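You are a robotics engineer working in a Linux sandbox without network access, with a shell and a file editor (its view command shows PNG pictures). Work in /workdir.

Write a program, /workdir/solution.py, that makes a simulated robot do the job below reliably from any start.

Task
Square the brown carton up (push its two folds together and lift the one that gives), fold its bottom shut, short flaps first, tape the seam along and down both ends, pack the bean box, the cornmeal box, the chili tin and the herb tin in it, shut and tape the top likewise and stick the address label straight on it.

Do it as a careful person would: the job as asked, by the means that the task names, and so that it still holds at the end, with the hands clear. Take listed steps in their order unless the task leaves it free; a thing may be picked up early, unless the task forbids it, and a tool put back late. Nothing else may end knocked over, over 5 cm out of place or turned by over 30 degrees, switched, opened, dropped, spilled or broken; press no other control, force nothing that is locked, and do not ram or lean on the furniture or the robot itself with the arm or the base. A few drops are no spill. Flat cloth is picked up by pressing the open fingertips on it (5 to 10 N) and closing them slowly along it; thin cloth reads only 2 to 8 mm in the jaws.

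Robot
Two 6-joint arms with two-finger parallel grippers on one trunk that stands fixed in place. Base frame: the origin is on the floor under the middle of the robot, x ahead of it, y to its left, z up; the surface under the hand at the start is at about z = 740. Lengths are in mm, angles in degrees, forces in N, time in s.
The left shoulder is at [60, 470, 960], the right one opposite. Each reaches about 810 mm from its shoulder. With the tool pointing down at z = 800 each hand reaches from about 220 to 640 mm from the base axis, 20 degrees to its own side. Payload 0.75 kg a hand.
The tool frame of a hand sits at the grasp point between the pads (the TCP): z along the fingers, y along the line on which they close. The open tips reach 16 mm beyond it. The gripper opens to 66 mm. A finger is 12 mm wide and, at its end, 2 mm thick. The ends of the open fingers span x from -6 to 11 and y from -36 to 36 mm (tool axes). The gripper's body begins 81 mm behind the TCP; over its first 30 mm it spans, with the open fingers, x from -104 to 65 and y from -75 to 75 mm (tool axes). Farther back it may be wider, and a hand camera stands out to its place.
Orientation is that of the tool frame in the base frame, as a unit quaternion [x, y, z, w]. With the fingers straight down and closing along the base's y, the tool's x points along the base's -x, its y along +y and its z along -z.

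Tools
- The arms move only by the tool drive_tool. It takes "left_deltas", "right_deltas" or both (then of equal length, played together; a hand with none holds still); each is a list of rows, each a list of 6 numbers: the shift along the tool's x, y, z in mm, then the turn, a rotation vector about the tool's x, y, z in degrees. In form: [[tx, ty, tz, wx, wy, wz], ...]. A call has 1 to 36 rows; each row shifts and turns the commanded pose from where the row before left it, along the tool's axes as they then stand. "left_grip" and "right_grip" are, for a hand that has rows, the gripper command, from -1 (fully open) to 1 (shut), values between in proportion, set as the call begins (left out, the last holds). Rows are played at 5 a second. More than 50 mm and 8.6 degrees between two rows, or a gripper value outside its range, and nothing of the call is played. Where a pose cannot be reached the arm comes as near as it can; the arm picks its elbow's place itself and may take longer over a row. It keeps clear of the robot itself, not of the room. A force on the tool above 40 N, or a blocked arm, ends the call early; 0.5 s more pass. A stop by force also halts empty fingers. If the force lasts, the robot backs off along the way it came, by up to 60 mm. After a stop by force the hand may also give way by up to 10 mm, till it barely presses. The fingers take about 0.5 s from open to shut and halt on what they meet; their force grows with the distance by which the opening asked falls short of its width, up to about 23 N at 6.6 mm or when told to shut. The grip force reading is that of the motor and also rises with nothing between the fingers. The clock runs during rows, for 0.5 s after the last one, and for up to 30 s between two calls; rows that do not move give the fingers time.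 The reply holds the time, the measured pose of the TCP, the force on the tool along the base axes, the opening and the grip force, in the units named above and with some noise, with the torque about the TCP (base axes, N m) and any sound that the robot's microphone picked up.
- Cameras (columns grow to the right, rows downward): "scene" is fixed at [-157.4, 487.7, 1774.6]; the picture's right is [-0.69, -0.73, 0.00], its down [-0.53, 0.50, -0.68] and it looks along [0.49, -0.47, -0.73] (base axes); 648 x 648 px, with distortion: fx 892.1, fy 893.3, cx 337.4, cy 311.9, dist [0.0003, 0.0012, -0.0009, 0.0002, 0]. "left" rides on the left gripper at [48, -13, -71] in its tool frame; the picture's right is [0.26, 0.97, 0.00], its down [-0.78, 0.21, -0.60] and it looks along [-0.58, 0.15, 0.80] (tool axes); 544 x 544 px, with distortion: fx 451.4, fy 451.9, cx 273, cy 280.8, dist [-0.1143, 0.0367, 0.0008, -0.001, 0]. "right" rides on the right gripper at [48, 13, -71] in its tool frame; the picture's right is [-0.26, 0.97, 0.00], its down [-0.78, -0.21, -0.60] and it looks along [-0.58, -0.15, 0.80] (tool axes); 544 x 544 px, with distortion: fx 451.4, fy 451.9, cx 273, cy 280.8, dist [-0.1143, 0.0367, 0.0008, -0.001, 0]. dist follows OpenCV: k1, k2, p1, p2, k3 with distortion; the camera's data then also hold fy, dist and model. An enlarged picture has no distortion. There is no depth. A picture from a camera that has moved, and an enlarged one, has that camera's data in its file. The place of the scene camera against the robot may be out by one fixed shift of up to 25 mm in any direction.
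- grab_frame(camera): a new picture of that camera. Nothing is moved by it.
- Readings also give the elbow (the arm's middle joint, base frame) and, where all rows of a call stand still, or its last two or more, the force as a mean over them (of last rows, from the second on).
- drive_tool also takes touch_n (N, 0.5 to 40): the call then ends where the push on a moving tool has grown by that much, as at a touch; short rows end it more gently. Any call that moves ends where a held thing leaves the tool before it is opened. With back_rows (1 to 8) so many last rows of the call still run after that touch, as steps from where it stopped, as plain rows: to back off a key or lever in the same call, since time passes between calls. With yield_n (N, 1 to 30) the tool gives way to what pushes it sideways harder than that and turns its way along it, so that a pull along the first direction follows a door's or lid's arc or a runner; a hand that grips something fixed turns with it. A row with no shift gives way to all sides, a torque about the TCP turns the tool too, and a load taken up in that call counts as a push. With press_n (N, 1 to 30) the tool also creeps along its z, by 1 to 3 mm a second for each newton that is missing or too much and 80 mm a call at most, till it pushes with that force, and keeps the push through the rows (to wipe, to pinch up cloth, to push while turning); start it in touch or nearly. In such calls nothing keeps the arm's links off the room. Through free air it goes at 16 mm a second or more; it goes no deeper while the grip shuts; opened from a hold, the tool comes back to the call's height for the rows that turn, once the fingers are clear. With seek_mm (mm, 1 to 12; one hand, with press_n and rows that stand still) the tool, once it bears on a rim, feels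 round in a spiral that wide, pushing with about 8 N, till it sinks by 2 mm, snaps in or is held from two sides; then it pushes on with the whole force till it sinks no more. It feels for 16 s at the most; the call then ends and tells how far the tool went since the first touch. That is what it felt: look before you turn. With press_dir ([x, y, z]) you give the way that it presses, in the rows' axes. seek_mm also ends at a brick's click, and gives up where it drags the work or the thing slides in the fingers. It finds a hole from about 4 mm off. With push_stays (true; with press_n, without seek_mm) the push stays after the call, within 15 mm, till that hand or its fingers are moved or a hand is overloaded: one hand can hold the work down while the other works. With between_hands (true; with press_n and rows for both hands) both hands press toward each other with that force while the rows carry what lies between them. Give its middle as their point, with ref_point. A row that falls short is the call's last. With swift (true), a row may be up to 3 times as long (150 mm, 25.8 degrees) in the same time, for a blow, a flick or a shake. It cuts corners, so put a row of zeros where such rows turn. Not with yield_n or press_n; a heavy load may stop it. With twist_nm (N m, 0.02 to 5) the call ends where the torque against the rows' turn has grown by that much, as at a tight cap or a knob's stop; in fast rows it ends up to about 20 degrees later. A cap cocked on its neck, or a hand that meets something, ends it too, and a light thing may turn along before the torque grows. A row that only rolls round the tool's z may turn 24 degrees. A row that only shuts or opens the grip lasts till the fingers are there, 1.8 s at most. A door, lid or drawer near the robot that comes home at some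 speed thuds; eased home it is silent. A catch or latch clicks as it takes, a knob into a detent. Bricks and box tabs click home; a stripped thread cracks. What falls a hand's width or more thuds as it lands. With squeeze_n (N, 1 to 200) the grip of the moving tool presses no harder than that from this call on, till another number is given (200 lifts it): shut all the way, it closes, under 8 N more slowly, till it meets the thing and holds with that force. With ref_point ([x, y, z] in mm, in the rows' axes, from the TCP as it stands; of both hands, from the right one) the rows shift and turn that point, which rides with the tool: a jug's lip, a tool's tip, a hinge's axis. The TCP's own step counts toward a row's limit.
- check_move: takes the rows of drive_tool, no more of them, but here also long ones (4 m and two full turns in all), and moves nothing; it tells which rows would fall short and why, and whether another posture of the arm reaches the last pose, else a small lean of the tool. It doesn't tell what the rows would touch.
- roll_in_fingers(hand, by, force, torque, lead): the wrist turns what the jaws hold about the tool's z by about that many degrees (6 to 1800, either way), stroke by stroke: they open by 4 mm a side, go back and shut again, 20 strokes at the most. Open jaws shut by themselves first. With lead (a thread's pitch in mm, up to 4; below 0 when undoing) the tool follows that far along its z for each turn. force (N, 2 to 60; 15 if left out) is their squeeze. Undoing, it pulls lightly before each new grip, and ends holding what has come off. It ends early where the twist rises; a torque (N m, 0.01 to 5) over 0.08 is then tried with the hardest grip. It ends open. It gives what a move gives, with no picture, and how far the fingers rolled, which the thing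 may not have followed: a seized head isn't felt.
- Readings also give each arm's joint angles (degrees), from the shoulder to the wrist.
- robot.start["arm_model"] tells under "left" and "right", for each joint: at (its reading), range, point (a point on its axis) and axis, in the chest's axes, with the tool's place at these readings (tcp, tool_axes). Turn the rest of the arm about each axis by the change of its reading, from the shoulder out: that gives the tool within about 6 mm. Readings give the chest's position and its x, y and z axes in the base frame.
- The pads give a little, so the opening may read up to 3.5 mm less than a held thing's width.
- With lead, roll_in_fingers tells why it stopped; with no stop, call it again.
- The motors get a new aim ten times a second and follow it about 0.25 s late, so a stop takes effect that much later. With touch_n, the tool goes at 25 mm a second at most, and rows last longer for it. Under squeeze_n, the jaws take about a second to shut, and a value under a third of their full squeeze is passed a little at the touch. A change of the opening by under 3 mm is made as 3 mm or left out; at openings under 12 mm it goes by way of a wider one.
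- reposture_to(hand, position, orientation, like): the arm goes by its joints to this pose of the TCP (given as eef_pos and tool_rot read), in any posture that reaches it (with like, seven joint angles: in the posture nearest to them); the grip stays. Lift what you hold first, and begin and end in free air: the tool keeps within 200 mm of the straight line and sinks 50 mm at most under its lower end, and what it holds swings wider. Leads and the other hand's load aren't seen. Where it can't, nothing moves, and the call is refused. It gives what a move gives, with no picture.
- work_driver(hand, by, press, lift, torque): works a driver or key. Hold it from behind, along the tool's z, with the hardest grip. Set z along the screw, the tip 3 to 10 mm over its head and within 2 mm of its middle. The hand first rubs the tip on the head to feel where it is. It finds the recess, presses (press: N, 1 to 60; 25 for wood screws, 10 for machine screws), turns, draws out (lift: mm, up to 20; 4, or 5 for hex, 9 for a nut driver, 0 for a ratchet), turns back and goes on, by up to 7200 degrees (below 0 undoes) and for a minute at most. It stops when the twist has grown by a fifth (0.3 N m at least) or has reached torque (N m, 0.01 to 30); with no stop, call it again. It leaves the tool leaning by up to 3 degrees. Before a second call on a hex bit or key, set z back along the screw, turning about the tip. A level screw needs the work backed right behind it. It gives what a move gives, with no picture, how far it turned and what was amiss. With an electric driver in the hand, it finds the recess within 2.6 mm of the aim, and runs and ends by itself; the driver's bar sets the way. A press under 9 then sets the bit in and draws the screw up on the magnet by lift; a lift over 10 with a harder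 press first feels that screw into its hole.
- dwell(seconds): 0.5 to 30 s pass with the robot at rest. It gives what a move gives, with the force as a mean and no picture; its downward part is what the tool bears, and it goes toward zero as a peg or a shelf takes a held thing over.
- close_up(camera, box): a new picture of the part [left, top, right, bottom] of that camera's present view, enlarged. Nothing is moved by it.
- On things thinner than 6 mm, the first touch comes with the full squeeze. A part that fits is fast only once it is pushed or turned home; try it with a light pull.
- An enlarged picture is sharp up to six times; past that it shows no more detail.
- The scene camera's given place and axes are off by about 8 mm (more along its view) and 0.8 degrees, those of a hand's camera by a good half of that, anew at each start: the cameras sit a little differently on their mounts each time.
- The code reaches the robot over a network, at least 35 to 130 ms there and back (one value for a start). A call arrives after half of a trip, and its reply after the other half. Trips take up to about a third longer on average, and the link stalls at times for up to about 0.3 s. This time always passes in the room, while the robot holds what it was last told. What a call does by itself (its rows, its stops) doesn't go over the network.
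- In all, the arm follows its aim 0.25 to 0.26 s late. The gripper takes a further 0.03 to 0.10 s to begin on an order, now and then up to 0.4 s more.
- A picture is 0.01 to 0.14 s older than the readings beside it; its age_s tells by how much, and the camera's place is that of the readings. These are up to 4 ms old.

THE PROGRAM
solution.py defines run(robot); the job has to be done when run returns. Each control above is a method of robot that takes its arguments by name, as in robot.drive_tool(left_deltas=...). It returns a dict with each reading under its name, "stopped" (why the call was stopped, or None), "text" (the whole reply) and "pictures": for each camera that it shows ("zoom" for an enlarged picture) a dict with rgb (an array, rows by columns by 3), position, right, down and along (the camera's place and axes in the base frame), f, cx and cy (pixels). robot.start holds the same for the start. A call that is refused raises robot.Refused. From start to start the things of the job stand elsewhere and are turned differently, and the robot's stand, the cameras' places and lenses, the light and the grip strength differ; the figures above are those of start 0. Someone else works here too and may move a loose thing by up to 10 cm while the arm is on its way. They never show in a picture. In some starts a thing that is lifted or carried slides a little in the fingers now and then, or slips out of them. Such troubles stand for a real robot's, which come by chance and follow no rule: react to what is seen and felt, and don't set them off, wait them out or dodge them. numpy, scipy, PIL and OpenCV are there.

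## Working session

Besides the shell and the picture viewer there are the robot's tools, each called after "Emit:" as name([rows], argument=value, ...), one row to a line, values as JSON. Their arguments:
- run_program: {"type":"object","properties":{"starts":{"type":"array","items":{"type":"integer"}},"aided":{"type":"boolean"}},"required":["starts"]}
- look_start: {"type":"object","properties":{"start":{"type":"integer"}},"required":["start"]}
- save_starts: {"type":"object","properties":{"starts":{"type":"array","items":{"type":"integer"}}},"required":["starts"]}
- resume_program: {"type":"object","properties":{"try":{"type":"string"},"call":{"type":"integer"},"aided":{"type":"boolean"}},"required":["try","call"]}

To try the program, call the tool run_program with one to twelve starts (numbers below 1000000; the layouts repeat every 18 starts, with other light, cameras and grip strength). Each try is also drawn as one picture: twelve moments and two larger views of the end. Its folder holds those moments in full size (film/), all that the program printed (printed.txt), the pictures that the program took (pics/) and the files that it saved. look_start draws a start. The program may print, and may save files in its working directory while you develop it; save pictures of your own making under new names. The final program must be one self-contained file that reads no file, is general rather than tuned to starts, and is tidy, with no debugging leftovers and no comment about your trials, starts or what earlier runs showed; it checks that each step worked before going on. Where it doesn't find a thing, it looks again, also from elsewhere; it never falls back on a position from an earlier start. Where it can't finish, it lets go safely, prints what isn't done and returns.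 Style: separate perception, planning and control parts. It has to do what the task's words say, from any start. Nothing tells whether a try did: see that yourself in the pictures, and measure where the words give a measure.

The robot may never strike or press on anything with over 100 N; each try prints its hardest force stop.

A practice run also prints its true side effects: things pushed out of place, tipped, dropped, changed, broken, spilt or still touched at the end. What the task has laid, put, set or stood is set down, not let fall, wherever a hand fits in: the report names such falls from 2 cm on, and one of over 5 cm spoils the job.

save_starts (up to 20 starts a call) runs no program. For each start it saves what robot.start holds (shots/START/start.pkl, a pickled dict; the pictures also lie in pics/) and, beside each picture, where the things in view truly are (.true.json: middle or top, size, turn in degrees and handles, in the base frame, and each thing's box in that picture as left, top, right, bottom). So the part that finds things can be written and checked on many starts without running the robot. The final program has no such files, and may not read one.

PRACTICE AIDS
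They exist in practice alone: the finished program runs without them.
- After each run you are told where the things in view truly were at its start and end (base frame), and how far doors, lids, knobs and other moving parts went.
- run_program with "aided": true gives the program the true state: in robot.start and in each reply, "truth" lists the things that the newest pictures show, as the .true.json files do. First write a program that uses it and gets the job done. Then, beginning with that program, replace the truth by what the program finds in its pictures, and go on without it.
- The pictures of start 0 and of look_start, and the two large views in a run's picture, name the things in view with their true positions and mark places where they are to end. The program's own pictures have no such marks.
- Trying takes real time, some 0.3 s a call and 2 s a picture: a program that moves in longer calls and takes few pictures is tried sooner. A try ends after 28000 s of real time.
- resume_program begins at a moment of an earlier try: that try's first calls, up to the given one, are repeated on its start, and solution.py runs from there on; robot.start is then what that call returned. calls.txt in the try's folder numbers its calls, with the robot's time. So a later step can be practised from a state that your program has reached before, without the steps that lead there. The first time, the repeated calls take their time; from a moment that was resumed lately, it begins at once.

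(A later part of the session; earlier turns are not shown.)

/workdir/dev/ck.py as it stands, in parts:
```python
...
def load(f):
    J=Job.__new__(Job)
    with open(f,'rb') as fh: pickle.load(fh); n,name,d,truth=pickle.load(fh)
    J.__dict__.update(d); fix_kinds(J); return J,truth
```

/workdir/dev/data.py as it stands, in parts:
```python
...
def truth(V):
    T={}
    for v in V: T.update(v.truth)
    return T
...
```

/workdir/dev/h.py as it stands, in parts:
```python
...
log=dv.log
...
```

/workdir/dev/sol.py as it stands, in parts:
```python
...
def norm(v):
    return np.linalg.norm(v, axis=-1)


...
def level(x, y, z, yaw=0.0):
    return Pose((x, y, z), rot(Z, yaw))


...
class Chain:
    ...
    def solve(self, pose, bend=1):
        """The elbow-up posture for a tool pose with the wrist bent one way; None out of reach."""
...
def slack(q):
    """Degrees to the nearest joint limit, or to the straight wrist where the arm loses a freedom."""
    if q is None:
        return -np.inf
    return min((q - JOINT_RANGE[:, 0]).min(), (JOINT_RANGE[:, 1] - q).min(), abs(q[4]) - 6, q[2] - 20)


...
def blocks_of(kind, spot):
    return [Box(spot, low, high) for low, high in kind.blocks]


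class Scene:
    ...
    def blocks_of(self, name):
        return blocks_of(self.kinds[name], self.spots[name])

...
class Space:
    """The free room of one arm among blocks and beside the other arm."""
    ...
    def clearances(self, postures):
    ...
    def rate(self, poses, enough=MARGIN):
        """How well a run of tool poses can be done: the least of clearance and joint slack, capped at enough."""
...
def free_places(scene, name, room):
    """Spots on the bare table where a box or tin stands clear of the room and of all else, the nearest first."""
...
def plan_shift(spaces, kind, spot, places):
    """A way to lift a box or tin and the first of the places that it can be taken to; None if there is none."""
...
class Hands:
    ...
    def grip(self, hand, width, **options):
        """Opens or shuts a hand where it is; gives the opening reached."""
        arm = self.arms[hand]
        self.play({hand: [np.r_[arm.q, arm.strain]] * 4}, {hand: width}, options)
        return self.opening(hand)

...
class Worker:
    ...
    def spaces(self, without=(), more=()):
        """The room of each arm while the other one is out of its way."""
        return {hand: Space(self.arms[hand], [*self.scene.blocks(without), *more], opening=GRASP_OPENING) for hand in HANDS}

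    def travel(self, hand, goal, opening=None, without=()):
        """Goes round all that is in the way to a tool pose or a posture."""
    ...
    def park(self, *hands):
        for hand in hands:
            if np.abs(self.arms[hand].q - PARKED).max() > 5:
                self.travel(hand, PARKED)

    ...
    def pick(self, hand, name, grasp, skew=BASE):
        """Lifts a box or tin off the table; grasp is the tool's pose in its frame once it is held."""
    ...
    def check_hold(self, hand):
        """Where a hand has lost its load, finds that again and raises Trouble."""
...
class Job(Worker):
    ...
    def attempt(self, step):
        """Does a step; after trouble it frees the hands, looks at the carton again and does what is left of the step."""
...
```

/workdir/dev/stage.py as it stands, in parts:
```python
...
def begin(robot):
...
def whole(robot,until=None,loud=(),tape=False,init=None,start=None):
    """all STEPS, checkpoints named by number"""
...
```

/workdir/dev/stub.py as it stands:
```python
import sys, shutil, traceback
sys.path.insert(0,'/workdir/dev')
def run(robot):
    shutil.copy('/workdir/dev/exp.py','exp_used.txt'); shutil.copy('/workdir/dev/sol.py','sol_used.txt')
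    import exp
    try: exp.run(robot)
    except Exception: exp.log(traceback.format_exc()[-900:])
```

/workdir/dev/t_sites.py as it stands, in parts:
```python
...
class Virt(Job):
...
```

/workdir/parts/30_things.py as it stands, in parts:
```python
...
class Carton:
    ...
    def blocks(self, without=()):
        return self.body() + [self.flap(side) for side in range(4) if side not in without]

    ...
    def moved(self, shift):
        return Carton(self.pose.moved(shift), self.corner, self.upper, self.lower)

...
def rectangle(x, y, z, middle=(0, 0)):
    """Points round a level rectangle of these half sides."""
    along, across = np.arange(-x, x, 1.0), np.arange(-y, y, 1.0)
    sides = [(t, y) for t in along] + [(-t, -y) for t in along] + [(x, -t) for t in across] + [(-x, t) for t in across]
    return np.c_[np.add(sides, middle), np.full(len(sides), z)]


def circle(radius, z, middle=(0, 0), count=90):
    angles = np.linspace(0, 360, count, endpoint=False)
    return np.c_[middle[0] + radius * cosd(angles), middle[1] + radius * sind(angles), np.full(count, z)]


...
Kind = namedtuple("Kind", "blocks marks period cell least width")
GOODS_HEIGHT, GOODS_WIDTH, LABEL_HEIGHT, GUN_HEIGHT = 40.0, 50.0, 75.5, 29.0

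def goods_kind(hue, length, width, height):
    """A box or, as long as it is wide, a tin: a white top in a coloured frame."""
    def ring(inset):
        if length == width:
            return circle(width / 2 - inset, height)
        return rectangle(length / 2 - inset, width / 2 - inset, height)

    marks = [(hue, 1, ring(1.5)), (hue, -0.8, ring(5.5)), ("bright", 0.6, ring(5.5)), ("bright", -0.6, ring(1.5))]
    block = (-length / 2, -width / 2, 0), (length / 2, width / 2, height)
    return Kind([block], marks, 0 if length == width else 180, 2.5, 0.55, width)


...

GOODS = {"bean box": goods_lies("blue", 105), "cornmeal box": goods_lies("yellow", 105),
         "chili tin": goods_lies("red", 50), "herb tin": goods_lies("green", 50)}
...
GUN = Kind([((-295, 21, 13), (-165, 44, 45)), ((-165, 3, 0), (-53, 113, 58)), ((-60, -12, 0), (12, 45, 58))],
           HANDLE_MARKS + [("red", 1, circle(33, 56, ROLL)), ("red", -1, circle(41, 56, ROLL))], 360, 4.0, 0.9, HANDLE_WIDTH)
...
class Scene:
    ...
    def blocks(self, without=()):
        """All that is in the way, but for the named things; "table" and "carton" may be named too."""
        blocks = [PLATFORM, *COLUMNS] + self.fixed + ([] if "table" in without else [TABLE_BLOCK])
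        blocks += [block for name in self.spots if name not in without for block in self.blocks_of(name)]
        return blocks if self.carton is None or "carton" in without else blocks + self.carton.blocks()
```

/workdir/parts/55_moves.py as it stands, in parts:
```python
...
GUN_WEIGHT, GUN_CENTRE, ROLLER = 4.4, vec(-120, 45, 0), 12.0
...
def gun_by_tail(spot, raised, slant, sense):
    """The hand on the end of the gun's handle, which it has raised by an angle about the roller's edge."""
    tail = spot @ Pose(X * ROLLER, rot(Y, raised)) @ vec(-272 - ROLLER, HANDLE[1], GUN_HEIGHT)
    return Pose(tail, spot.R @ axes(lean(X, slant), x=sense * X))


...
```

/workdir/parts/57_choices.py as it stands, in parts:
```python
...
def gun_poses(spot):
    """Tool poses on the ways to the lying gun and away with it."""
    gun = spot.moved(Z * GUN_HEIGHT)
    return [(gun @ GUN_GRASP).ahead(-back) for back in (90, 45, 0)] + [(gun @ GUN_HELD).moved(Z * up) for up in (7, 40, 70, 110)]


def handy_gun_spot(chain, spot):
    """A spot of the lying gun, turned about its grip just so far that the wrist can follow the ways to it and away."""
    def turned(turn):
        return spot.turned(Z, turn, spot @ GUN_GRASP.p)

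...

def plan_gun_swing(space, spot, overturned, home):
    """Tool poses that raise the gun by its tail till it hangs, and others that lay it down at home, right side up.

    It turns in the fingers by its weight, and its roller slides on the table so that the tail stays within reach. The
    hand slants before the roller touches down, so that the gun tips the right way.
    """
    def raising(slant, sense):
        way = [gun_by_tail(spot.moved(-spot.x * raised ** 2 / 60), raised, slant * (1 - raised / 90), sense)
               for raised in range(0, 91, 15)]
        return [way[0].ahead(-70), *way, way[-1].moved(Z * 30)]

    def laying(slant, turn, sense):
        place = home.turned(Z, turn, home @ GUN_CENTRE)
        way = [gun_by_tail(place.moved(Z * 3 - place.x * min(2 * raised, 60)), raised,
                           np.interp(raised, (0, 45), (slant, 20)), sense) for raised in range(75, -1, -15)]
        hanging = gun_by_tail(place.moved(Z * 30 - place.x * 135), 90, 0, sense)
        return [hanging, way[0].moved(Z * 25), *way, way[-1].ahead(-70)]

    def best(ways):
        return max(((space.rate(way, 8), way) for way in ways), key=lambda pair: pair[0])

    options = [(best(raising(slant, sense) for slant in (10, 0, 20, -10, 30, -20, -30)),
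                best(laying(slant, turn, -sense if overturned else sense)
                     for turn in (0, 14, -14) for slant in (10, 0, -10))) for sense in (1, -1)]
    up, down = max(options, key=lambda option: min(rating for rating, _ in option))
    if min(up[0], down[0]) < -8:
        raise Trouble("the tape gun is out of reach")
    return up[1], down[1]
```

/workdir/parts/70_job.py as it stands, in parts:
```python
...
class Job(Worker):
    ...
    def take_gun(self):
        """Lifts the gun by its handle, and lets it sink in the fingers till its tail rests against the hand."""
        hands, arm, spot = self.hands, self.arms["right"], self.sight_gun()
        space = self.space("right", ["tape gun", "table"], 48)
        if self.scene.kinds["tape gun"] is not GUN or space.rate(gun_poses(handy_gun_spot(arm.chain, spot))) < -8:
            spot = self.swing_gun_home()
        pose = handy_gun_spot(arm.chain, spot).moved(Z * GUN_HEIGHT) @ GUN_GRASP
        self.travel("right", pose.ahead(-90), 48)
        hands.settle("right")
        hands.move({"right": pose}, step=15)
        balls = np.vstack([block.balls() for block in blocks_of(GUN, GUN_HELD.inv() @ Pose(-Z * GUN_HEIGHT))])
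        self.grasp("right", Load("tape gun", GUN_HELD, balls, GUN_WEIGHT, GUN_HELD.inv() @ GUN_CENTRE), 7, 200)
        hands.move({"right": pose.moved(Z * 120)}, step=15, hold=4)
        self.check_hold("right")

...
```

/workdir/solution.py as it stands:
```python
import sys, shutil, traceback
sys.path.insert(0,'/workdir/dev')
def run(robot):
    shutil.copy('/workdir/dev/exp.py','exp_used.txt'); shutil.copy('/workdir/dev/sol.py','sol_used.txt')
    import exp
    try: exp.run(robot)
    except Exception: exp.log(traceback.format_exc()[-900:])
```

View /workdir/pics/a.jpg

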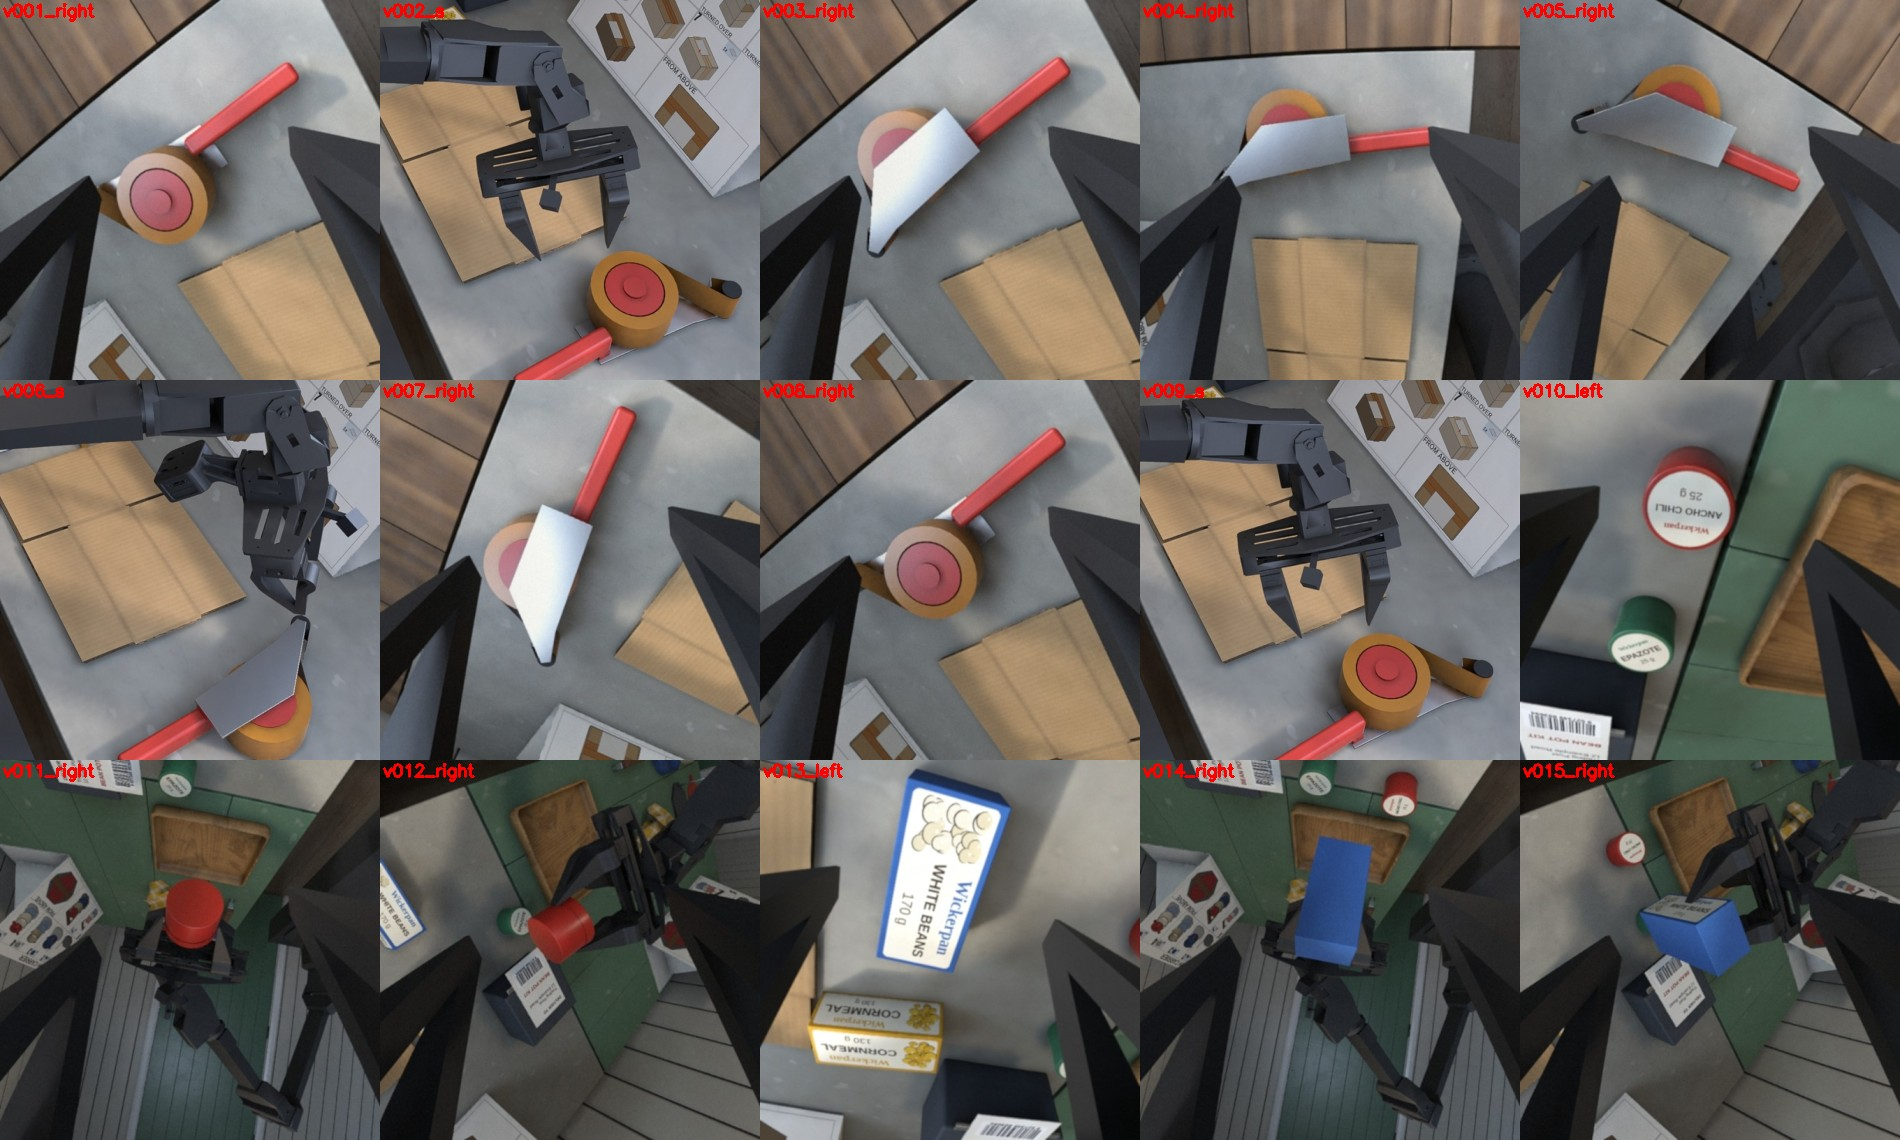

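```bash
cd /workdir; cat > /tmp/e1.py <<'E'
import sys; sys.path.insert(0,'/workdir/dev'); from ed import *
block('parts/30_things.py','def goods_kind(','GOODS = {"bean','''def goods_kind(hue, length, width, height, labelled):
    """A box or, as long as it is wide, a tin. Its upper face is white in a coloured frame, or all of that colour."""
    def ring(inset):
        if length == width:
            return circle(width / 2 - inset, height)
        return rectangle(length / 2 - inset, width / 2 - inset, height)

    if labelled:
        marks = [(hue, 1, ring(1.5)), (hue, -0.8, ring(5.5)), ("bright", 0.6, ring(5.5)), ("bright", -0.6, ring(1.5))]
    else:
        marks = [(hue, 0.6, ring(3)), (hue, 0.4, ring(13)), (hue, -1, ring(-5)), ("bright", -0.5, ring(9))]
    block = (-length / 2, -width / 2, 0), (length / 2, width / 2, height)
    return Kind([block], marks, 0 if length == width else 180, 2.5, 0.55 if labelled else 0.45, width)


def goods_lies(hue, length):
    """A box or tin as it stands, on its side, and upside down."""
    return [goods_kind(hue, length, GOODS_WIDTH, GOODS_HEIGHT, True),
            goods_kind(hue, length, GOODS_HEIGHT, GOODS_WIDTH, length > GOODS_WIDTH),
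            goods_kind(hue, length, GOODS_WIDTH, GOODS_HEIGHT, False)]


''')
sub('parts/70_job.py','''        space = self.space("right", ["tape gun", "table"], 48)
        if self.scene.kinds["tape gun"] is not GUN or space.rate(gun_poses(handy_gun_spot(arm.chain, spot))) < -8:
''','''        if self.scene.kinds["tape gun"] is not GUN or not can_take_gun(self.space("right", ["tape gun", "table"], 48), spot):
''')
sub('parts/57_choices.py','''def plan_gun_swing(''','''def can_take_gun(space, spot):
    postures = [space.arm.chain.solve(pose) for pose in gun_poses(handy_gun_spot(space.arm.chain, spot))]
    return min(map(slack, postures)) > -2.9 and space.clearances(postures).min() > -8


def plan_gun_swing(''')
sub('parts/57_choices.py','''    def laying(slant, turn, sense):
        place = home.turned(Z, turn, home @ GUN_CENTRE)
''','''    def laying(place, slant, sense):
''')
sub('parts/57_choices.py','''    options = [(best(raising(slant, sense) for slant in (10, 0, 20, -10, 30, -20, -30)),
                best(laying(slant, turn, -sense if overturned else sense)
                     for turn in (0, 14, -14) for slant in (10, 0, -10))) for sense in (1, -1)]
''','''    places = [home.turned(Z, turn, home @ GUN_CENTRE).moved(X * ahead) for ahead in (8, 25) for turn in (0, 14, -14)]
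    places = [place for place in places if can_take_gun(space, place.moved(-X * 15))] or places
    options = [(best(raising(slant, sense) for slant in (10, 0, 20, -10, 30, -20, -30)),
                best(laying(place, slant, -sense if overturned else sense) for place in places for slant in (10, 0, -10)))
               for sense in (1, -1)]
''')
E
./py /tmp/e1.py; ./build
cat > dev/t_swing.py <<'E'
from t_sites import *
for s in "36 37 20 39 40 5 24 43 8 45 46 11 48 13 50 33 34 53".split():
    J=Virt(pickle.load(open(f'/tmp/scene{s}.pkl','rb'))); S=J.scene; J.arms['left'].q=PARKED
    space=Space(J.arms['right'],S.blocks(['tape gun','flat carton']),J.arms['left'],44); home=S.spots['tape gun']; out=[]
    for over in (0,1):
        up,down=plan_gun_swing(space,home,over,home); out+=[round(space.rate(up,8)),round(space.rate(down,8)),(down[-2].p-gun_by_tail(home,0,0,1).p).round().tolist()]
    sp=Space(J.arms['right'],S.blocks(['tape gun','flat carton','table']),J.arms['left'],48); ch=J.arms['right'].chain
    print(int(s)%18,home.p.round(),round(home.yaw),out,'take',can_take_gun(sp,home),can_take_gun(space,home),round(min(slack(ch.solve(p)) for p in gun_poses(handy_gun_spot(ch,home))),1))
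E
./py dev/t_swing.py; grep -n "def tint" -A28 parts/40_views.py; grep -n "def goods_grasp" -A10 parts/55_moves.py
```

```text
0 [ 582. -582.  740.] 5 [8, 8, [8.0, 0.0, 3.0], 8, 8, [8.0, 0.0, 3.0]] take True True 9.1
1 [ 665. -580.  740.] 9 [8, 8, [8.0, 0.0, 3.0], 8, 8, [8.0, 0.0, 3.0]] take True True 8.7
2 [ 534. -581.  740.] 6 [8, 8, [8.0, 0.0, 3.0], 8, 8, [8.0, 0.0, 3.0]] take True True 11.8
3 [ 598. -476.  740.] 10 [8, 8, [8.0, 0.0, 3.0], 8, 8, [8.0, 0.0, 3.0]] take True True 4.5
4 [ 594. -532.  740.] 23 [8, 8, [8.0, 0.0, 3.0], 8, 8, [8.0, 0.0, 3.0]] take True True 17.6
5 [ 584. -682.  740.] 5 [8, 8, [8.0, 0.0, 3.0], 8, 8, [8.0, 0.0, 3.0]] take True True 15.2
6 [ 533. -585.  740.] 0 [8, 8, [8.0, 0.0, 3.0], 8, 8, [8.0, 0.0, 3.0]] take True True 5.5
7 [ 589. -560.  740.] 15 [8, 8, [8.0, 0.0, 3.0], 8, 8, [8.0, 0.0, 3.0]] take True True 14.3
8 [ 634. -554.  740.] -10 [8, 8, [8.0, 0.0, 3.0], 8, 8, [16.0, 36.0, 3.0]] take True True 3.2
9 [ 551. -634.  740.] -3 [8, 8, [8.0, 0.0, 3.0], 8, 8, [8.0, 0.0, 3.0]] take True True 8.1
10 [ 537. -582.  740.] 5 [8, 8, [8.0, 0.0, 3.0], 8, 8, [8.0, 0.0, 3.0]] take True True 11.5
11 [ 542. -533.  740.] 5 [8, 8, [8.0, 0.0, 3.0], 8, 8, [8.0, 0.0, 3.0]] take True True 3.3
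12 [ 575. -577.  740.] -2 [8, 8, [8.0, 0.0, 3.0], 8, 8, [8.0, 0.0, 3.0]] take True True 4.0
13 [ 533. -482.  740.] 5 [8, 8, [8.0, 0.0, 3.0], 8, 8, [19.0, -36.0, 3.0]] take True True 2.9
14 [ 537. -679.  740.] 5 [8, 8, [8.0, 0.0, 3.0], 8, 8, [8.0, 0.0, 3.0]] take True True 17.2
15 [ 509. -536.  740.] -2 [8, 8, [8.0, 0.0, 3.0], 8, 8, [15.0, -37.0, 3.0]] take True True -0.4
16 [ 587. -634.  740.] 5 [8, 8, [8.0, 0.0, 3.0], 8, 8, [8.0, 0.0, 3.0]] take True True 12.3
17 [ 530. -623.  740.] 4 [8, 8, [8.0, 0.0, 3.0], 8, 8, [8.0, 0.0, 3.0]] take True True 14.7
47:    def tint(self, name):
48-        """How much of a hue, or of brightness, each pixel has, from 0 to 1."""
49-        if name not in self.tints:
50-            if name == "bright":
51-                strength = self.rgb.min(2) / np.percentile(self.rgb.min(2), 99)
52-            else:
53-                angle, full, purity = self.HUES[name]
54-                chroma = self.chroma()
55-                along, across = np.moveaxis(chroma @ rot(Z, angle)[:2, :2], 2, 0)
56-                strength = (along - purity * np.abs(across)) / full
57-                if name == "brown":
58-                    strength = np.maximum(strength, self.glaring_card(chroma))
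59-            self.tints[name] = np.clip(strength, 0, 1).astype(np.float32)
60-        return self.tints[name]
61-
62-    def glaring_card(self, chroma):
63-        """How much like card the pixels are whose red is overexposed: undecided, or more by their green against blue."""
64-        return np.clip((self.rgb[..., 0] - 236.0) / 10, 0, 1) * np.maximum(chroma @ vec(0.5, 1) / 0.18, 0.29)
65-
66-    def project(self, points):
67-        local = (np.asarray(points) - self.pose.p) @ self.pose.R
68-        return local[..., :2] / np.maximum(local[..., 2:], 5) * self.focal + self.centre
69-
70-    def rays(self, pixels):
71-        flat = (np.asarray(pixels, float) - self.centre) / self.focal
72-        return unit(np.concatenate([flat, np.ones_like(flat[..., :1])], -1) @ self.pose.R.T)
73-
74-    def at_height(self, pixels, z):
75-        rays = self.rays(pixels)
22:def goods_grasp(kind, turn, slant, depth, along=0):
23-    """The hand across a box or tin, in that thing's frame, slanted along it."""
24-    return tip_at(vec(along, 0, kind.blocks[0][1][2] - depth), rot(Z, turn) @ rot(Y, slant) @ axes(-Z, y=Y))
25-
26-
27-def hover(grasp):
28-    """Short of a grasp, where the hand's camera shows the thing between the fingers."""
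29-    return grasp @ Pose((30, 0, -90))
30-
31-
32-def flat_drag(spot, along, turn):
```

```bash
cd /workdir; cat > dev/exp.py <<'E'
from stage import *
def run(robot):
    P,J,first=begin(robot); H=J.hands; S=J.scene; P.quiet=True
    rng=np.random.default_rng(1)
    def tell(name):
        k=[i for i,l in enumerate(LIES[name]) if l is S.kinds[name]]; t=P.truth[name]; s=S.spots[name]
        log('  ',name,'lie',k,s.p.round(),round(s.yaw),'TRUE',t['centre'],t['yaw'],t['tilt'],'view',P.n)
    for rnd,name in enumerate(['chili tin','bean box','herb tin','cornmeal box','bean box','chili tin','herb tin','bean box']):
      done=[]
      def f():
        if done: return
        place=level(400,60,TABLE,0)
        spots=sorted(free_places(S,name,blocks_of(FLAT,S.spots['flat carton'])),key=lambda p:norm(p.p-place.p))
        plan=plan_shift(J.spaces([name]),S.kinds[name],S.spots[name],spots)
        if plan is None: log('no plan',name); return
        hand,skew,grasp,place=plan; J.park(OTHER[hand]); J.pick(hand,name,grasp,skew)
        pose=(place@grasp).moved(Z*90); J.travel(hand,pose)
        sp=J.space(hand,[name]); opts=[pose.turned(pose.x,a,pose.p) for a in (75,-75,60,-60,50,-50)]
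        pose=max(opts,key=lambda p:min(sp.rate([p]),5)); J.travel(hand,pose,without=[name])
        H.grip(hand,66); done.append(1); log('dropped',name,pose.p.round())
        J.check_hold(hand)
      try: J.attempt(f)
      except Trouble as e: log('TROUBLE',e)
      tell(name)
E
```

```text
(no output)
```

Emit:
resume_program(try="109_start70", call=66, aided=true)

```text
start 70: the program ran to its end; ended at 420 s after 133 calls; force stops 0; side effects: parcel white beans was dropped, not set down; parcel cornmeal was dropped, not set down; parcel chili was dropped, not set down; parcel herb was dropped, not set down; bean box was let fall 8 cm into its place; cornmeal box was let fall 9 cm into its place; picture: runs/112_start70/film.png
truly, at the start (base frame, mm): brown carton middle [422.0, -208.0, 742.0], turned -90.0 degrees; bean box middle [332.0, -22.0, 760.0], turned 0.0 degrees; brown carton inside top [377.0, -208.0, 818.0], turned -90.0 degrees; cornmeal box middle [482.0, -36.0, 760.0], turned -82.0 degrees; chili tin middle [333.0, 154.0, 760.0], turned -84.0 degrees; herb tin middle [457.0, 143.0, 760.0], turned 130.0 degrees; address label middle [552.0, 93.0, 815.0], turned -90.0 degrees; label feeder middle [578.0, 92.0, 777.0], turned -90.0 degrees; wooden tray middle [397.0, 340.0, 752.0], turned -90.0 degrees; brown carton left bottom flap middle [337.0, -172.0, 748.0], turned to 0.0 degrees (shut 90.0, open 0.0); brown carton front bottom flap middle [333.0, -208.0, 742.0], turned to 0.0 degrees (shut 90.0, open 0.0); brown carton left wall middle [422.0, -172.0, 748.0], turned to 2.0 degrees (shut 90.0, open 0.0); brown carton back bottom flap middle [333.0, -357.0, 751.0], turned to 0.0 degrees (shut 90.0, open 0.0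); brown carton left top flap middle [507.0, -172.0, 748.0], turned to 0.0 degrees (shut 90.0, open 0.0); brown carton front top flap middle [511.0, -208.0, 742.0], turned to 0.0 degrees (shut 90.0, open 0.0); brown carton back wall middle [422.0, -357.0, 751.0], turned to 178.0 degrees (shut 90.0, open 0.0)
truly, at the end (base frame, mm): brown carton middle [422.0, -211.0, 742.0], turned -91.0 degrees; bean box middle [364.0, 81.0, 760.0], turned -140.0 degrees; brown carton inside top [378.0, -210.0, 818.0], turned -91.0 degrees; cornmeal box middle [512.0, -65.0, 764.0], turned -137.0 degrees; chili tin middle [450.0, 2.0, 760.0], turned -72.0 degrees; herb tin middle [434.0, 170.0, 760.0], turned -45.0 degrees; address label middle [552.0, 93.0, 815.0], turned -90.0 degrees; red tape gun middle [441.0, -595.0, 769.0], turned 5.0 degrees; brown carton right bottom flap middle [335.0, -395.0, 744.0], turned to -0.0 degrees (shut 90.0, open 0.0); brown carton right wall middle [420.0, -396.0, 744.0], turned to 2.0 degrees (shut 90.0, open 0.0); brown carton back wall middle [420.0, -361.0, 751.0], turned to 178.0 degrees (shut 90.0, open 0.0); brown carton back bottom flap middle [331.0, -359.0, 751.0], turned to 0.0 degrees (shut 90.0, open 0.0); brown carton right top flap middle [505.0, -397.0, 744.0], turned to -0.0 degrees (shut 90.0, open 0.0); brown carton back top flap middle [509.0, -362.0, 751.0], turned to 0.0 degrees (shut 90.0, open 0.0); label feeder middle [578.0, 92.0, 777.0], turned -90.0 degrees; wooden tray middle [397.0, 340.0, 752.0], turned -90.0 degrees
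truly, parts that move: brown carton left bottom flap turns from 90 (shut) to 0 (open) degrees: 0 at the start, -0.3 to 0 on the way, -0.3 at the end; brown carton front bottom flap turns from 90 (shut) to 0 (open) degrees: 0 at the start, 0 to 0 on the way, 0 at the end; brown carton left wall turns from 90 (shut) to 0 (open) degrees: 2 at the start, 2 to 2 on the way, 2 at the end; brown carton back bottom flap turns from 90 (shut) to 0 (open) degrees: 0 at the start, 0 to 0 on the way, 0 at the end; brown carton left top flap turns from 90 (shut) to 0 (open) degrees: 0 at the start, 0 to 0.4 on the way, 0.4 at the end; brown carton front top flap turns from 90 (shut) to 0 (open) degrees: 0 at the start, 0 to 0 on the way, -0 at the end; brown carton back wall turns from 90 (shut) to 0 (open) degrees: 178 at the start, 178 to 178 on the way, 178 at the end; brown carton right bottom flap turns from 90 (shut) to 0 (open) degrees: -0 at the start, -0 to -0 on the way, -0 at the end
```

```bash
cd /workdir; N=70 W=200 ./last; ls runs/112_start70/*.jpg | wc -l
```

```text
/workdir/runs/112_start70
resumed (np.float64(0.0), '/workdir/runs/109_start70/ck_0066_01make_room.pkl')
dropped chili tin [402.  60. 866.]
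   chili tin lie [0] [405.  35. 740.] 0 TRUE [407.0, 34.0, 760.0] -86.0 0 view 3
dropped bean box [331.  92. 866.]
   bean box lie [0] [359.  75. 740.] 53 TRUE [362.0, 74.0, 760.0] 53.0 0 view 6
dropped herb tin [385. -47. 865.]
   herb tin lie [1] [384.  -4. 740.] 26 TRUE [388.0, -4.0, 765.0] -154.0 90 view 9
dropped cornmeal box [467. -55. 865.]
   cornmeal box lie [0] [510. -62. 740.] -137 TRUE [512.0, -65.0, 764.0] -137.0 4 view 12
dropped bean box [385. 120. 861.]
   bean box lie [0] [388.  59. 740.] 145 TRUE [395.0, 57.0, 780.0] 149.0 24 view 15
no plan chili tin
   chili tin lie [0] [405.  35. 740.] 0 TRUE [449.0, 4.0, 760.0] -74.0 0 view 15
dropped herb tin [435. 123. 875.]
   herb tin lie [2] [432. 170. 740.] -18 TRUE [434.0, 170.0, 760.0] -45.0 180 view 21
dropped bean box [326.  82. 864.]
   bean box lie [0] [361.  82. 740.] -139 TRUE [364.0, 81.0, 760.0] -140.0 0 view 24
24
```

```bash
cd /workdir
cp dev/sol.py solution.py; cat > dev/exp.py <<'E'
from stage import *
def run(robot): whole(robot,tape=False)
E
```

```text
(no output)
```

Emit:
run_program(starts=[73,87])

```text
start 73: the program ran to its end; ended at 1330 s after 689 calls; force stops 0; side effects: none; picture: runs/113_start73/film.png
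truly, at the start (base frame, mm): brown carton middle [365.0, -216.0, 742.0], turned -77.0 degrees; bean box middle [518.0, 16.0, 760.0], turned -5.0 degrees; brown carton inside top [322.0, -227.0, 818.0], turned -77.0 degrees; cornmeal box middle [254.0, -4.0, 760.0], turned 1.0 degrees; chili tin middle [287.0, 136.0, 760.0], turned -19.0 degrees; herb tin middle [430.0, 96.0, 760.0], turned -35.0 degrees; address label middle [535.0, 144.0, 815.0], turned -88.0 degrees; brown carton left wall middle [357.0, -182.0, 748.0], turned to 2.0 degrees (shut 90.0, open 0.0); brown carton left bottom flap middle [275.0, -202.0, 748.0], turned to 0.0 degrees (shut 90.0, open 0.0); brown carton front bottom flap middle [279.0, -237.0, 742.0], turned to 0.0 degrees (shut 90.0, open 0.0); brown carton left top flap middle [440.0, -163.0, 748.0], turned to 0.0 degrees (shut 90.0, open 0.0); brown carton front top flap middle [452.0, -196.0, 742.0], turned to 0.0 degrees (shut 90.0, open 0.0); label feeder middle [561.0, 145.0, 777.0], turned -88.0 degrees; brown carton back wall middle [400.0, -362.0, 751.0], turned to 178.0 degrees (shut 90.0, open 0.0); brown carton back bottom flap middle [314.0, -383.0, 751.0], turned to 0.0 degrees (shut 90.0, open 0.0); wooden tray middle [347.0, 390.0, 752.0], turned -90.0 degrees
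truly, at the end (base frame, mm): brown carton middle [408.0, -64.0, 792.0], turned -2.0 degrees; address label middle [417.0, -108.0, 845.0], turned -90.0 degrees; wooden tray middle [347.0, 390.0, 752.0], turned -90.0 degrees; red tape gun middle [525.0, -556.0, 769.0], turned 4.0 degrees; brown carton back wall middle [403.0, -217.0, 792.0], turned to 90.4 degrees (shut 90.0, open 0.0); brown carton back top flap middle [405.0, -179.0, 843.0], turned to 90.4 degrees (shut 90.0, open 0.0); brown carton left top flap middle [332.0, -138.0, 839.0], turned to 90.6 degrees (shut 90.0, open 0.0); lunch tin middle [270.0, 870.0, 760.0], turned -90.0 degrees
truly, parts that move: brown carton left wall turns from 90 (shut) to 0 (open) degrees: 2 at the start, 2 to 135 on the way, 89.6 at the end; brown carton left bottom flap turns from 90 (shut) to 0 (open) degrees: 0 at the start, 0 to 139.2 on the way, 89.7 at the end; brown carton front bottom flap turns from 90 (shut) to 0 (open) degrees: 0 at the start, 0 to 90.4 on the way, 90 at the end; brown carton left top flap turns from 90 (shut) to 0 (open) degrees: 0 at the start, 0 to 131.8 on the way, 90.6 at the end; brown carton front top flap turns from 90 (shut) to 0 (open) degrees: 0 at the start, -55.1 to 90.5 on the way, 90.4 at the end; brown carton back wall turns from 90 (shut) to 0 (open) degrees: 178 at the start, 45 to 178 on the way, 90.4 at the end; brown carton back bottom flap turns from 90 (shut) to 0 (open) degrees: 0 at the start, -1.6 to 90.3 on the way, 90 at the end; brown carton right bottom flap turns from 90 (shut) to 0 (open) degrees: -0 at the start, -2.2 to 140.3 on the way, 89.7 at the end
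The carton is packed, taped and labelled.

start 87: the program ran to its end; ended at 1353 s after 660 calls; force stops 0; side effects: none; picture: runs/113_start87/film.png
truly, at the start (base frame, mm): brown carton middle [342.0, -76.0, 742.0], turned -80.0 degrees; bean box middle [298.0, 265.0, 760.0], turned 177.0 degrees; brown carton inside top [298.0, -84.0, 818.0], turned -80.0 degrees; cornmeal box middle [434.0, 122.0, 760.0], turned -8.0 degrees; chili tin middle [402.0, 212.0, 760.0], turned 82.0 degrees; herb tin middle [252.0, 125.0, 760.0], turned -163.0 degrees; address label middle [568.0, 138.0, 815.0], turned -65.0 degrees; brown carton left wall middle [335.0, -41.0, 748.0], turned to 2.0 degrees (shut 90.0, open 0.0); brown carton left bottom flap middle [252.0, -56.0, 748.0], turned to 0.0 degrees (shut 90.0, open 0.0); brown carton front bottom flap middle [254.0, -92.0, 742.0], turned to 0.0 degrees (shut 90.0, open 0.0); brown carton left top flap middle [419.0, -26.0, 748.0], turned to 0.0 degrees (shut 90.0, open 0.0); brown carton front top flap middle [429.0, -60.0, 742.0], turned to 0.0 degrees (shut 90.0, open 0.0); brown carton back wall middle [368.0, -223.0, 751.0], turned to 178.0 degrees (shut 90.0, open 0.0); brown carton back bottom flap middle [281.0, -239.0, 751.0], turned to 0.0 degrees (shut 90.0, open 0.0); brown carton back top flap middle [456.0, -208.0, 751.0], turned to 0.0 degrees (shut 90.0, open 0.0); brown carton right wall middle [374.0, -258.0, 744.0], turned to 2.0 degrees (shut 90.0, open 0.0)
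truly, at the end (base frame, mm): brown carton middle [412.0, -75.0, 792.0], turned -3.0 degrees; address label middle [421.0, -119.0, 845.0], turned -91.0 degrees; red tape gun middle [366.0, -491.0, 769.0], turned 10.0 degrees; wooden tray middle [347.0, 440.0, 752.0], turned -90.0 degrees; brown carton back top flap middle [406.0, -191.0, 843.0], turned to 90.3 degrees (shut 90.0, open 0.0); brown carton left top flap middle [335.0, -148.0, 839.0], turned to 90.0 degrees (shut 90.0, open 0.0)
truly, parts that move: brown carton left wall turns from 90 (shut) to 0 (open) degrees: 2 at the start, 2 to 135 on the way, 89.7 at the end; brown carton left bottom flap turns from 90 (shut) to 0 (open) degrees: 0 at the start, 0 to 138 on the way, 89.7 at the end; brown carton front bottom flap turns from 90 (shut) to 0 (open) degrees: 0 at the start, 0 to 90.4 on the way, 90 at the end; brown carton left top flap turns from 90 (shut) to 0 (open) degrees: 0 at the start, 0 to 131.3 on the way, 90 at the end; brown carton front top flap turns from 90 (shut) to 0 (open) degrees: 0 at the start, -55.7 to 90.4 on the way, 90.3 at the end; brown carton back wall turns from 90 (shut) to 0 (open) degrees: 178 at the start, 45 to 178 on the way, 90.3 at the end; brown carton back bottom flap turns from 90 (shut) to 0 (open) degrees: 0 at the start, -1.8 to 90.4 on the way, 90 at the end; brown carton back top flap turns from 90 (shut) to 0 (open) degrees: 0 at the start, -64.5 to 90.4 on the way, 90.3 at the end
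The carton is packed, taped and labelled.
```

```bash
cd /workdir; ls runs/113_start73 runs/113_start73/film; cp dev/stub.py solution.py
```

```text
runs/113_start73:
calls.txt
film
film.png
pics
printed.txt
solution.py

runs/113_start73/film:
00_0s.png
01_43s.png
02_88s.png
03_159s.png
04_233s.png
05_325s.png
06_414s.png
07_577s.png
08_798s.png
09_986s.png
10_1154s.png
11_1330s.png
```

View /workdir/runs/113_start73/film.png

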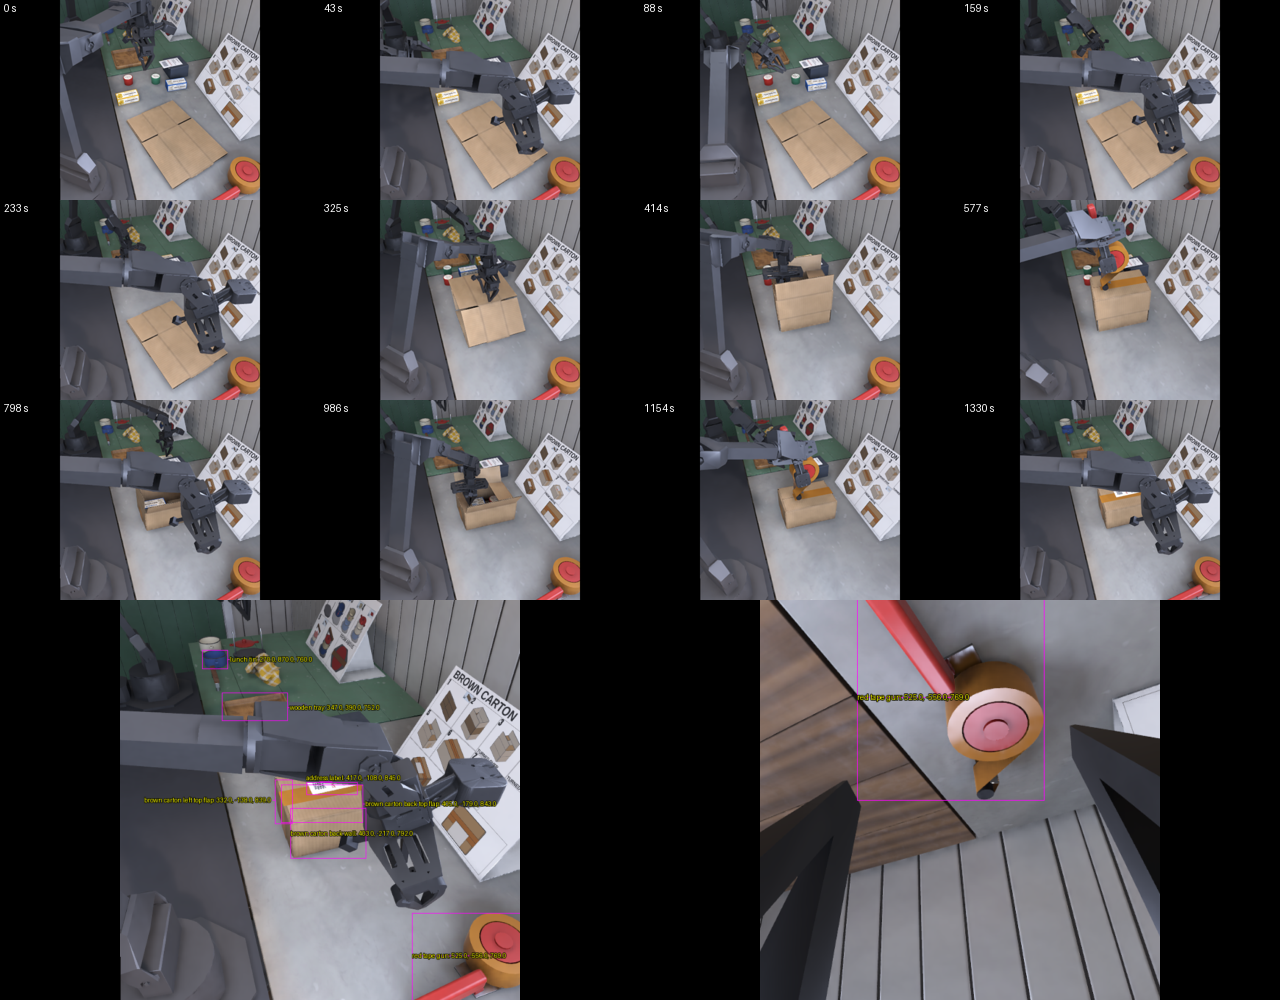

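```bash
cd /workdir; ls runs/113_start73/pics/*.png | tail -12; ./py dev/mont.py 5 400 $(ls runs/113_start73/pics/*.png | tail -10 | sed -n '2,6p;8,9p') $(ls runs/113_start87/pics/*.png | tail -10| sed -n '1,9p') 2>&1 | tail -1; cat dev/mont.py
```

```text
runs/113_start73/pics/594_right.png
runs/113_start73/pics/596_right.png
runs/113_start73/pics/702_left.png
runs/113_start73/pics/704_right.png
runs/113_start73/pics/706_right.png
runs/113_start73/pics/708_right.png
runs/113_start73/pics/710_right.png
runs/113_start73/pics/712_right.png
runs/113_start73/pics/715_left.png
runs/113_start73/pics/726_right.png
runs/113_start73/pics/740_right.png
runs/113_start73/pics/742_right.png
import sys,glob,cv2,numpy as np
# usage: mont.py cols size files...
cols=int(sys.argv[1]);size=int(sys.argv[2]);fs=[f for f in sys.argv[3:] if f.endswith((".png",".jpg"))]
ims=[]
for f in fs:
    im=cv2.imread(f);im=cv2.resize(im,(size,size),interpolation=cv2.INTER_AREA if im.shape[0]>size else cv2.INTER_CUBIC)
    cv2.putText(im,f.split('/')[-1][:-4],(3,16),0,.55,(0,0,255),2);ims.append(im)
while len(ims)%cols: ims.append(np.zeros_like(ims[0]))
cv2.imwrite('/workdir/pics/a.jpg',np.vstack([np.hstack(ims[i:i+cols]) for i in range(0,len(ims),cols)]),[1,90])
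```

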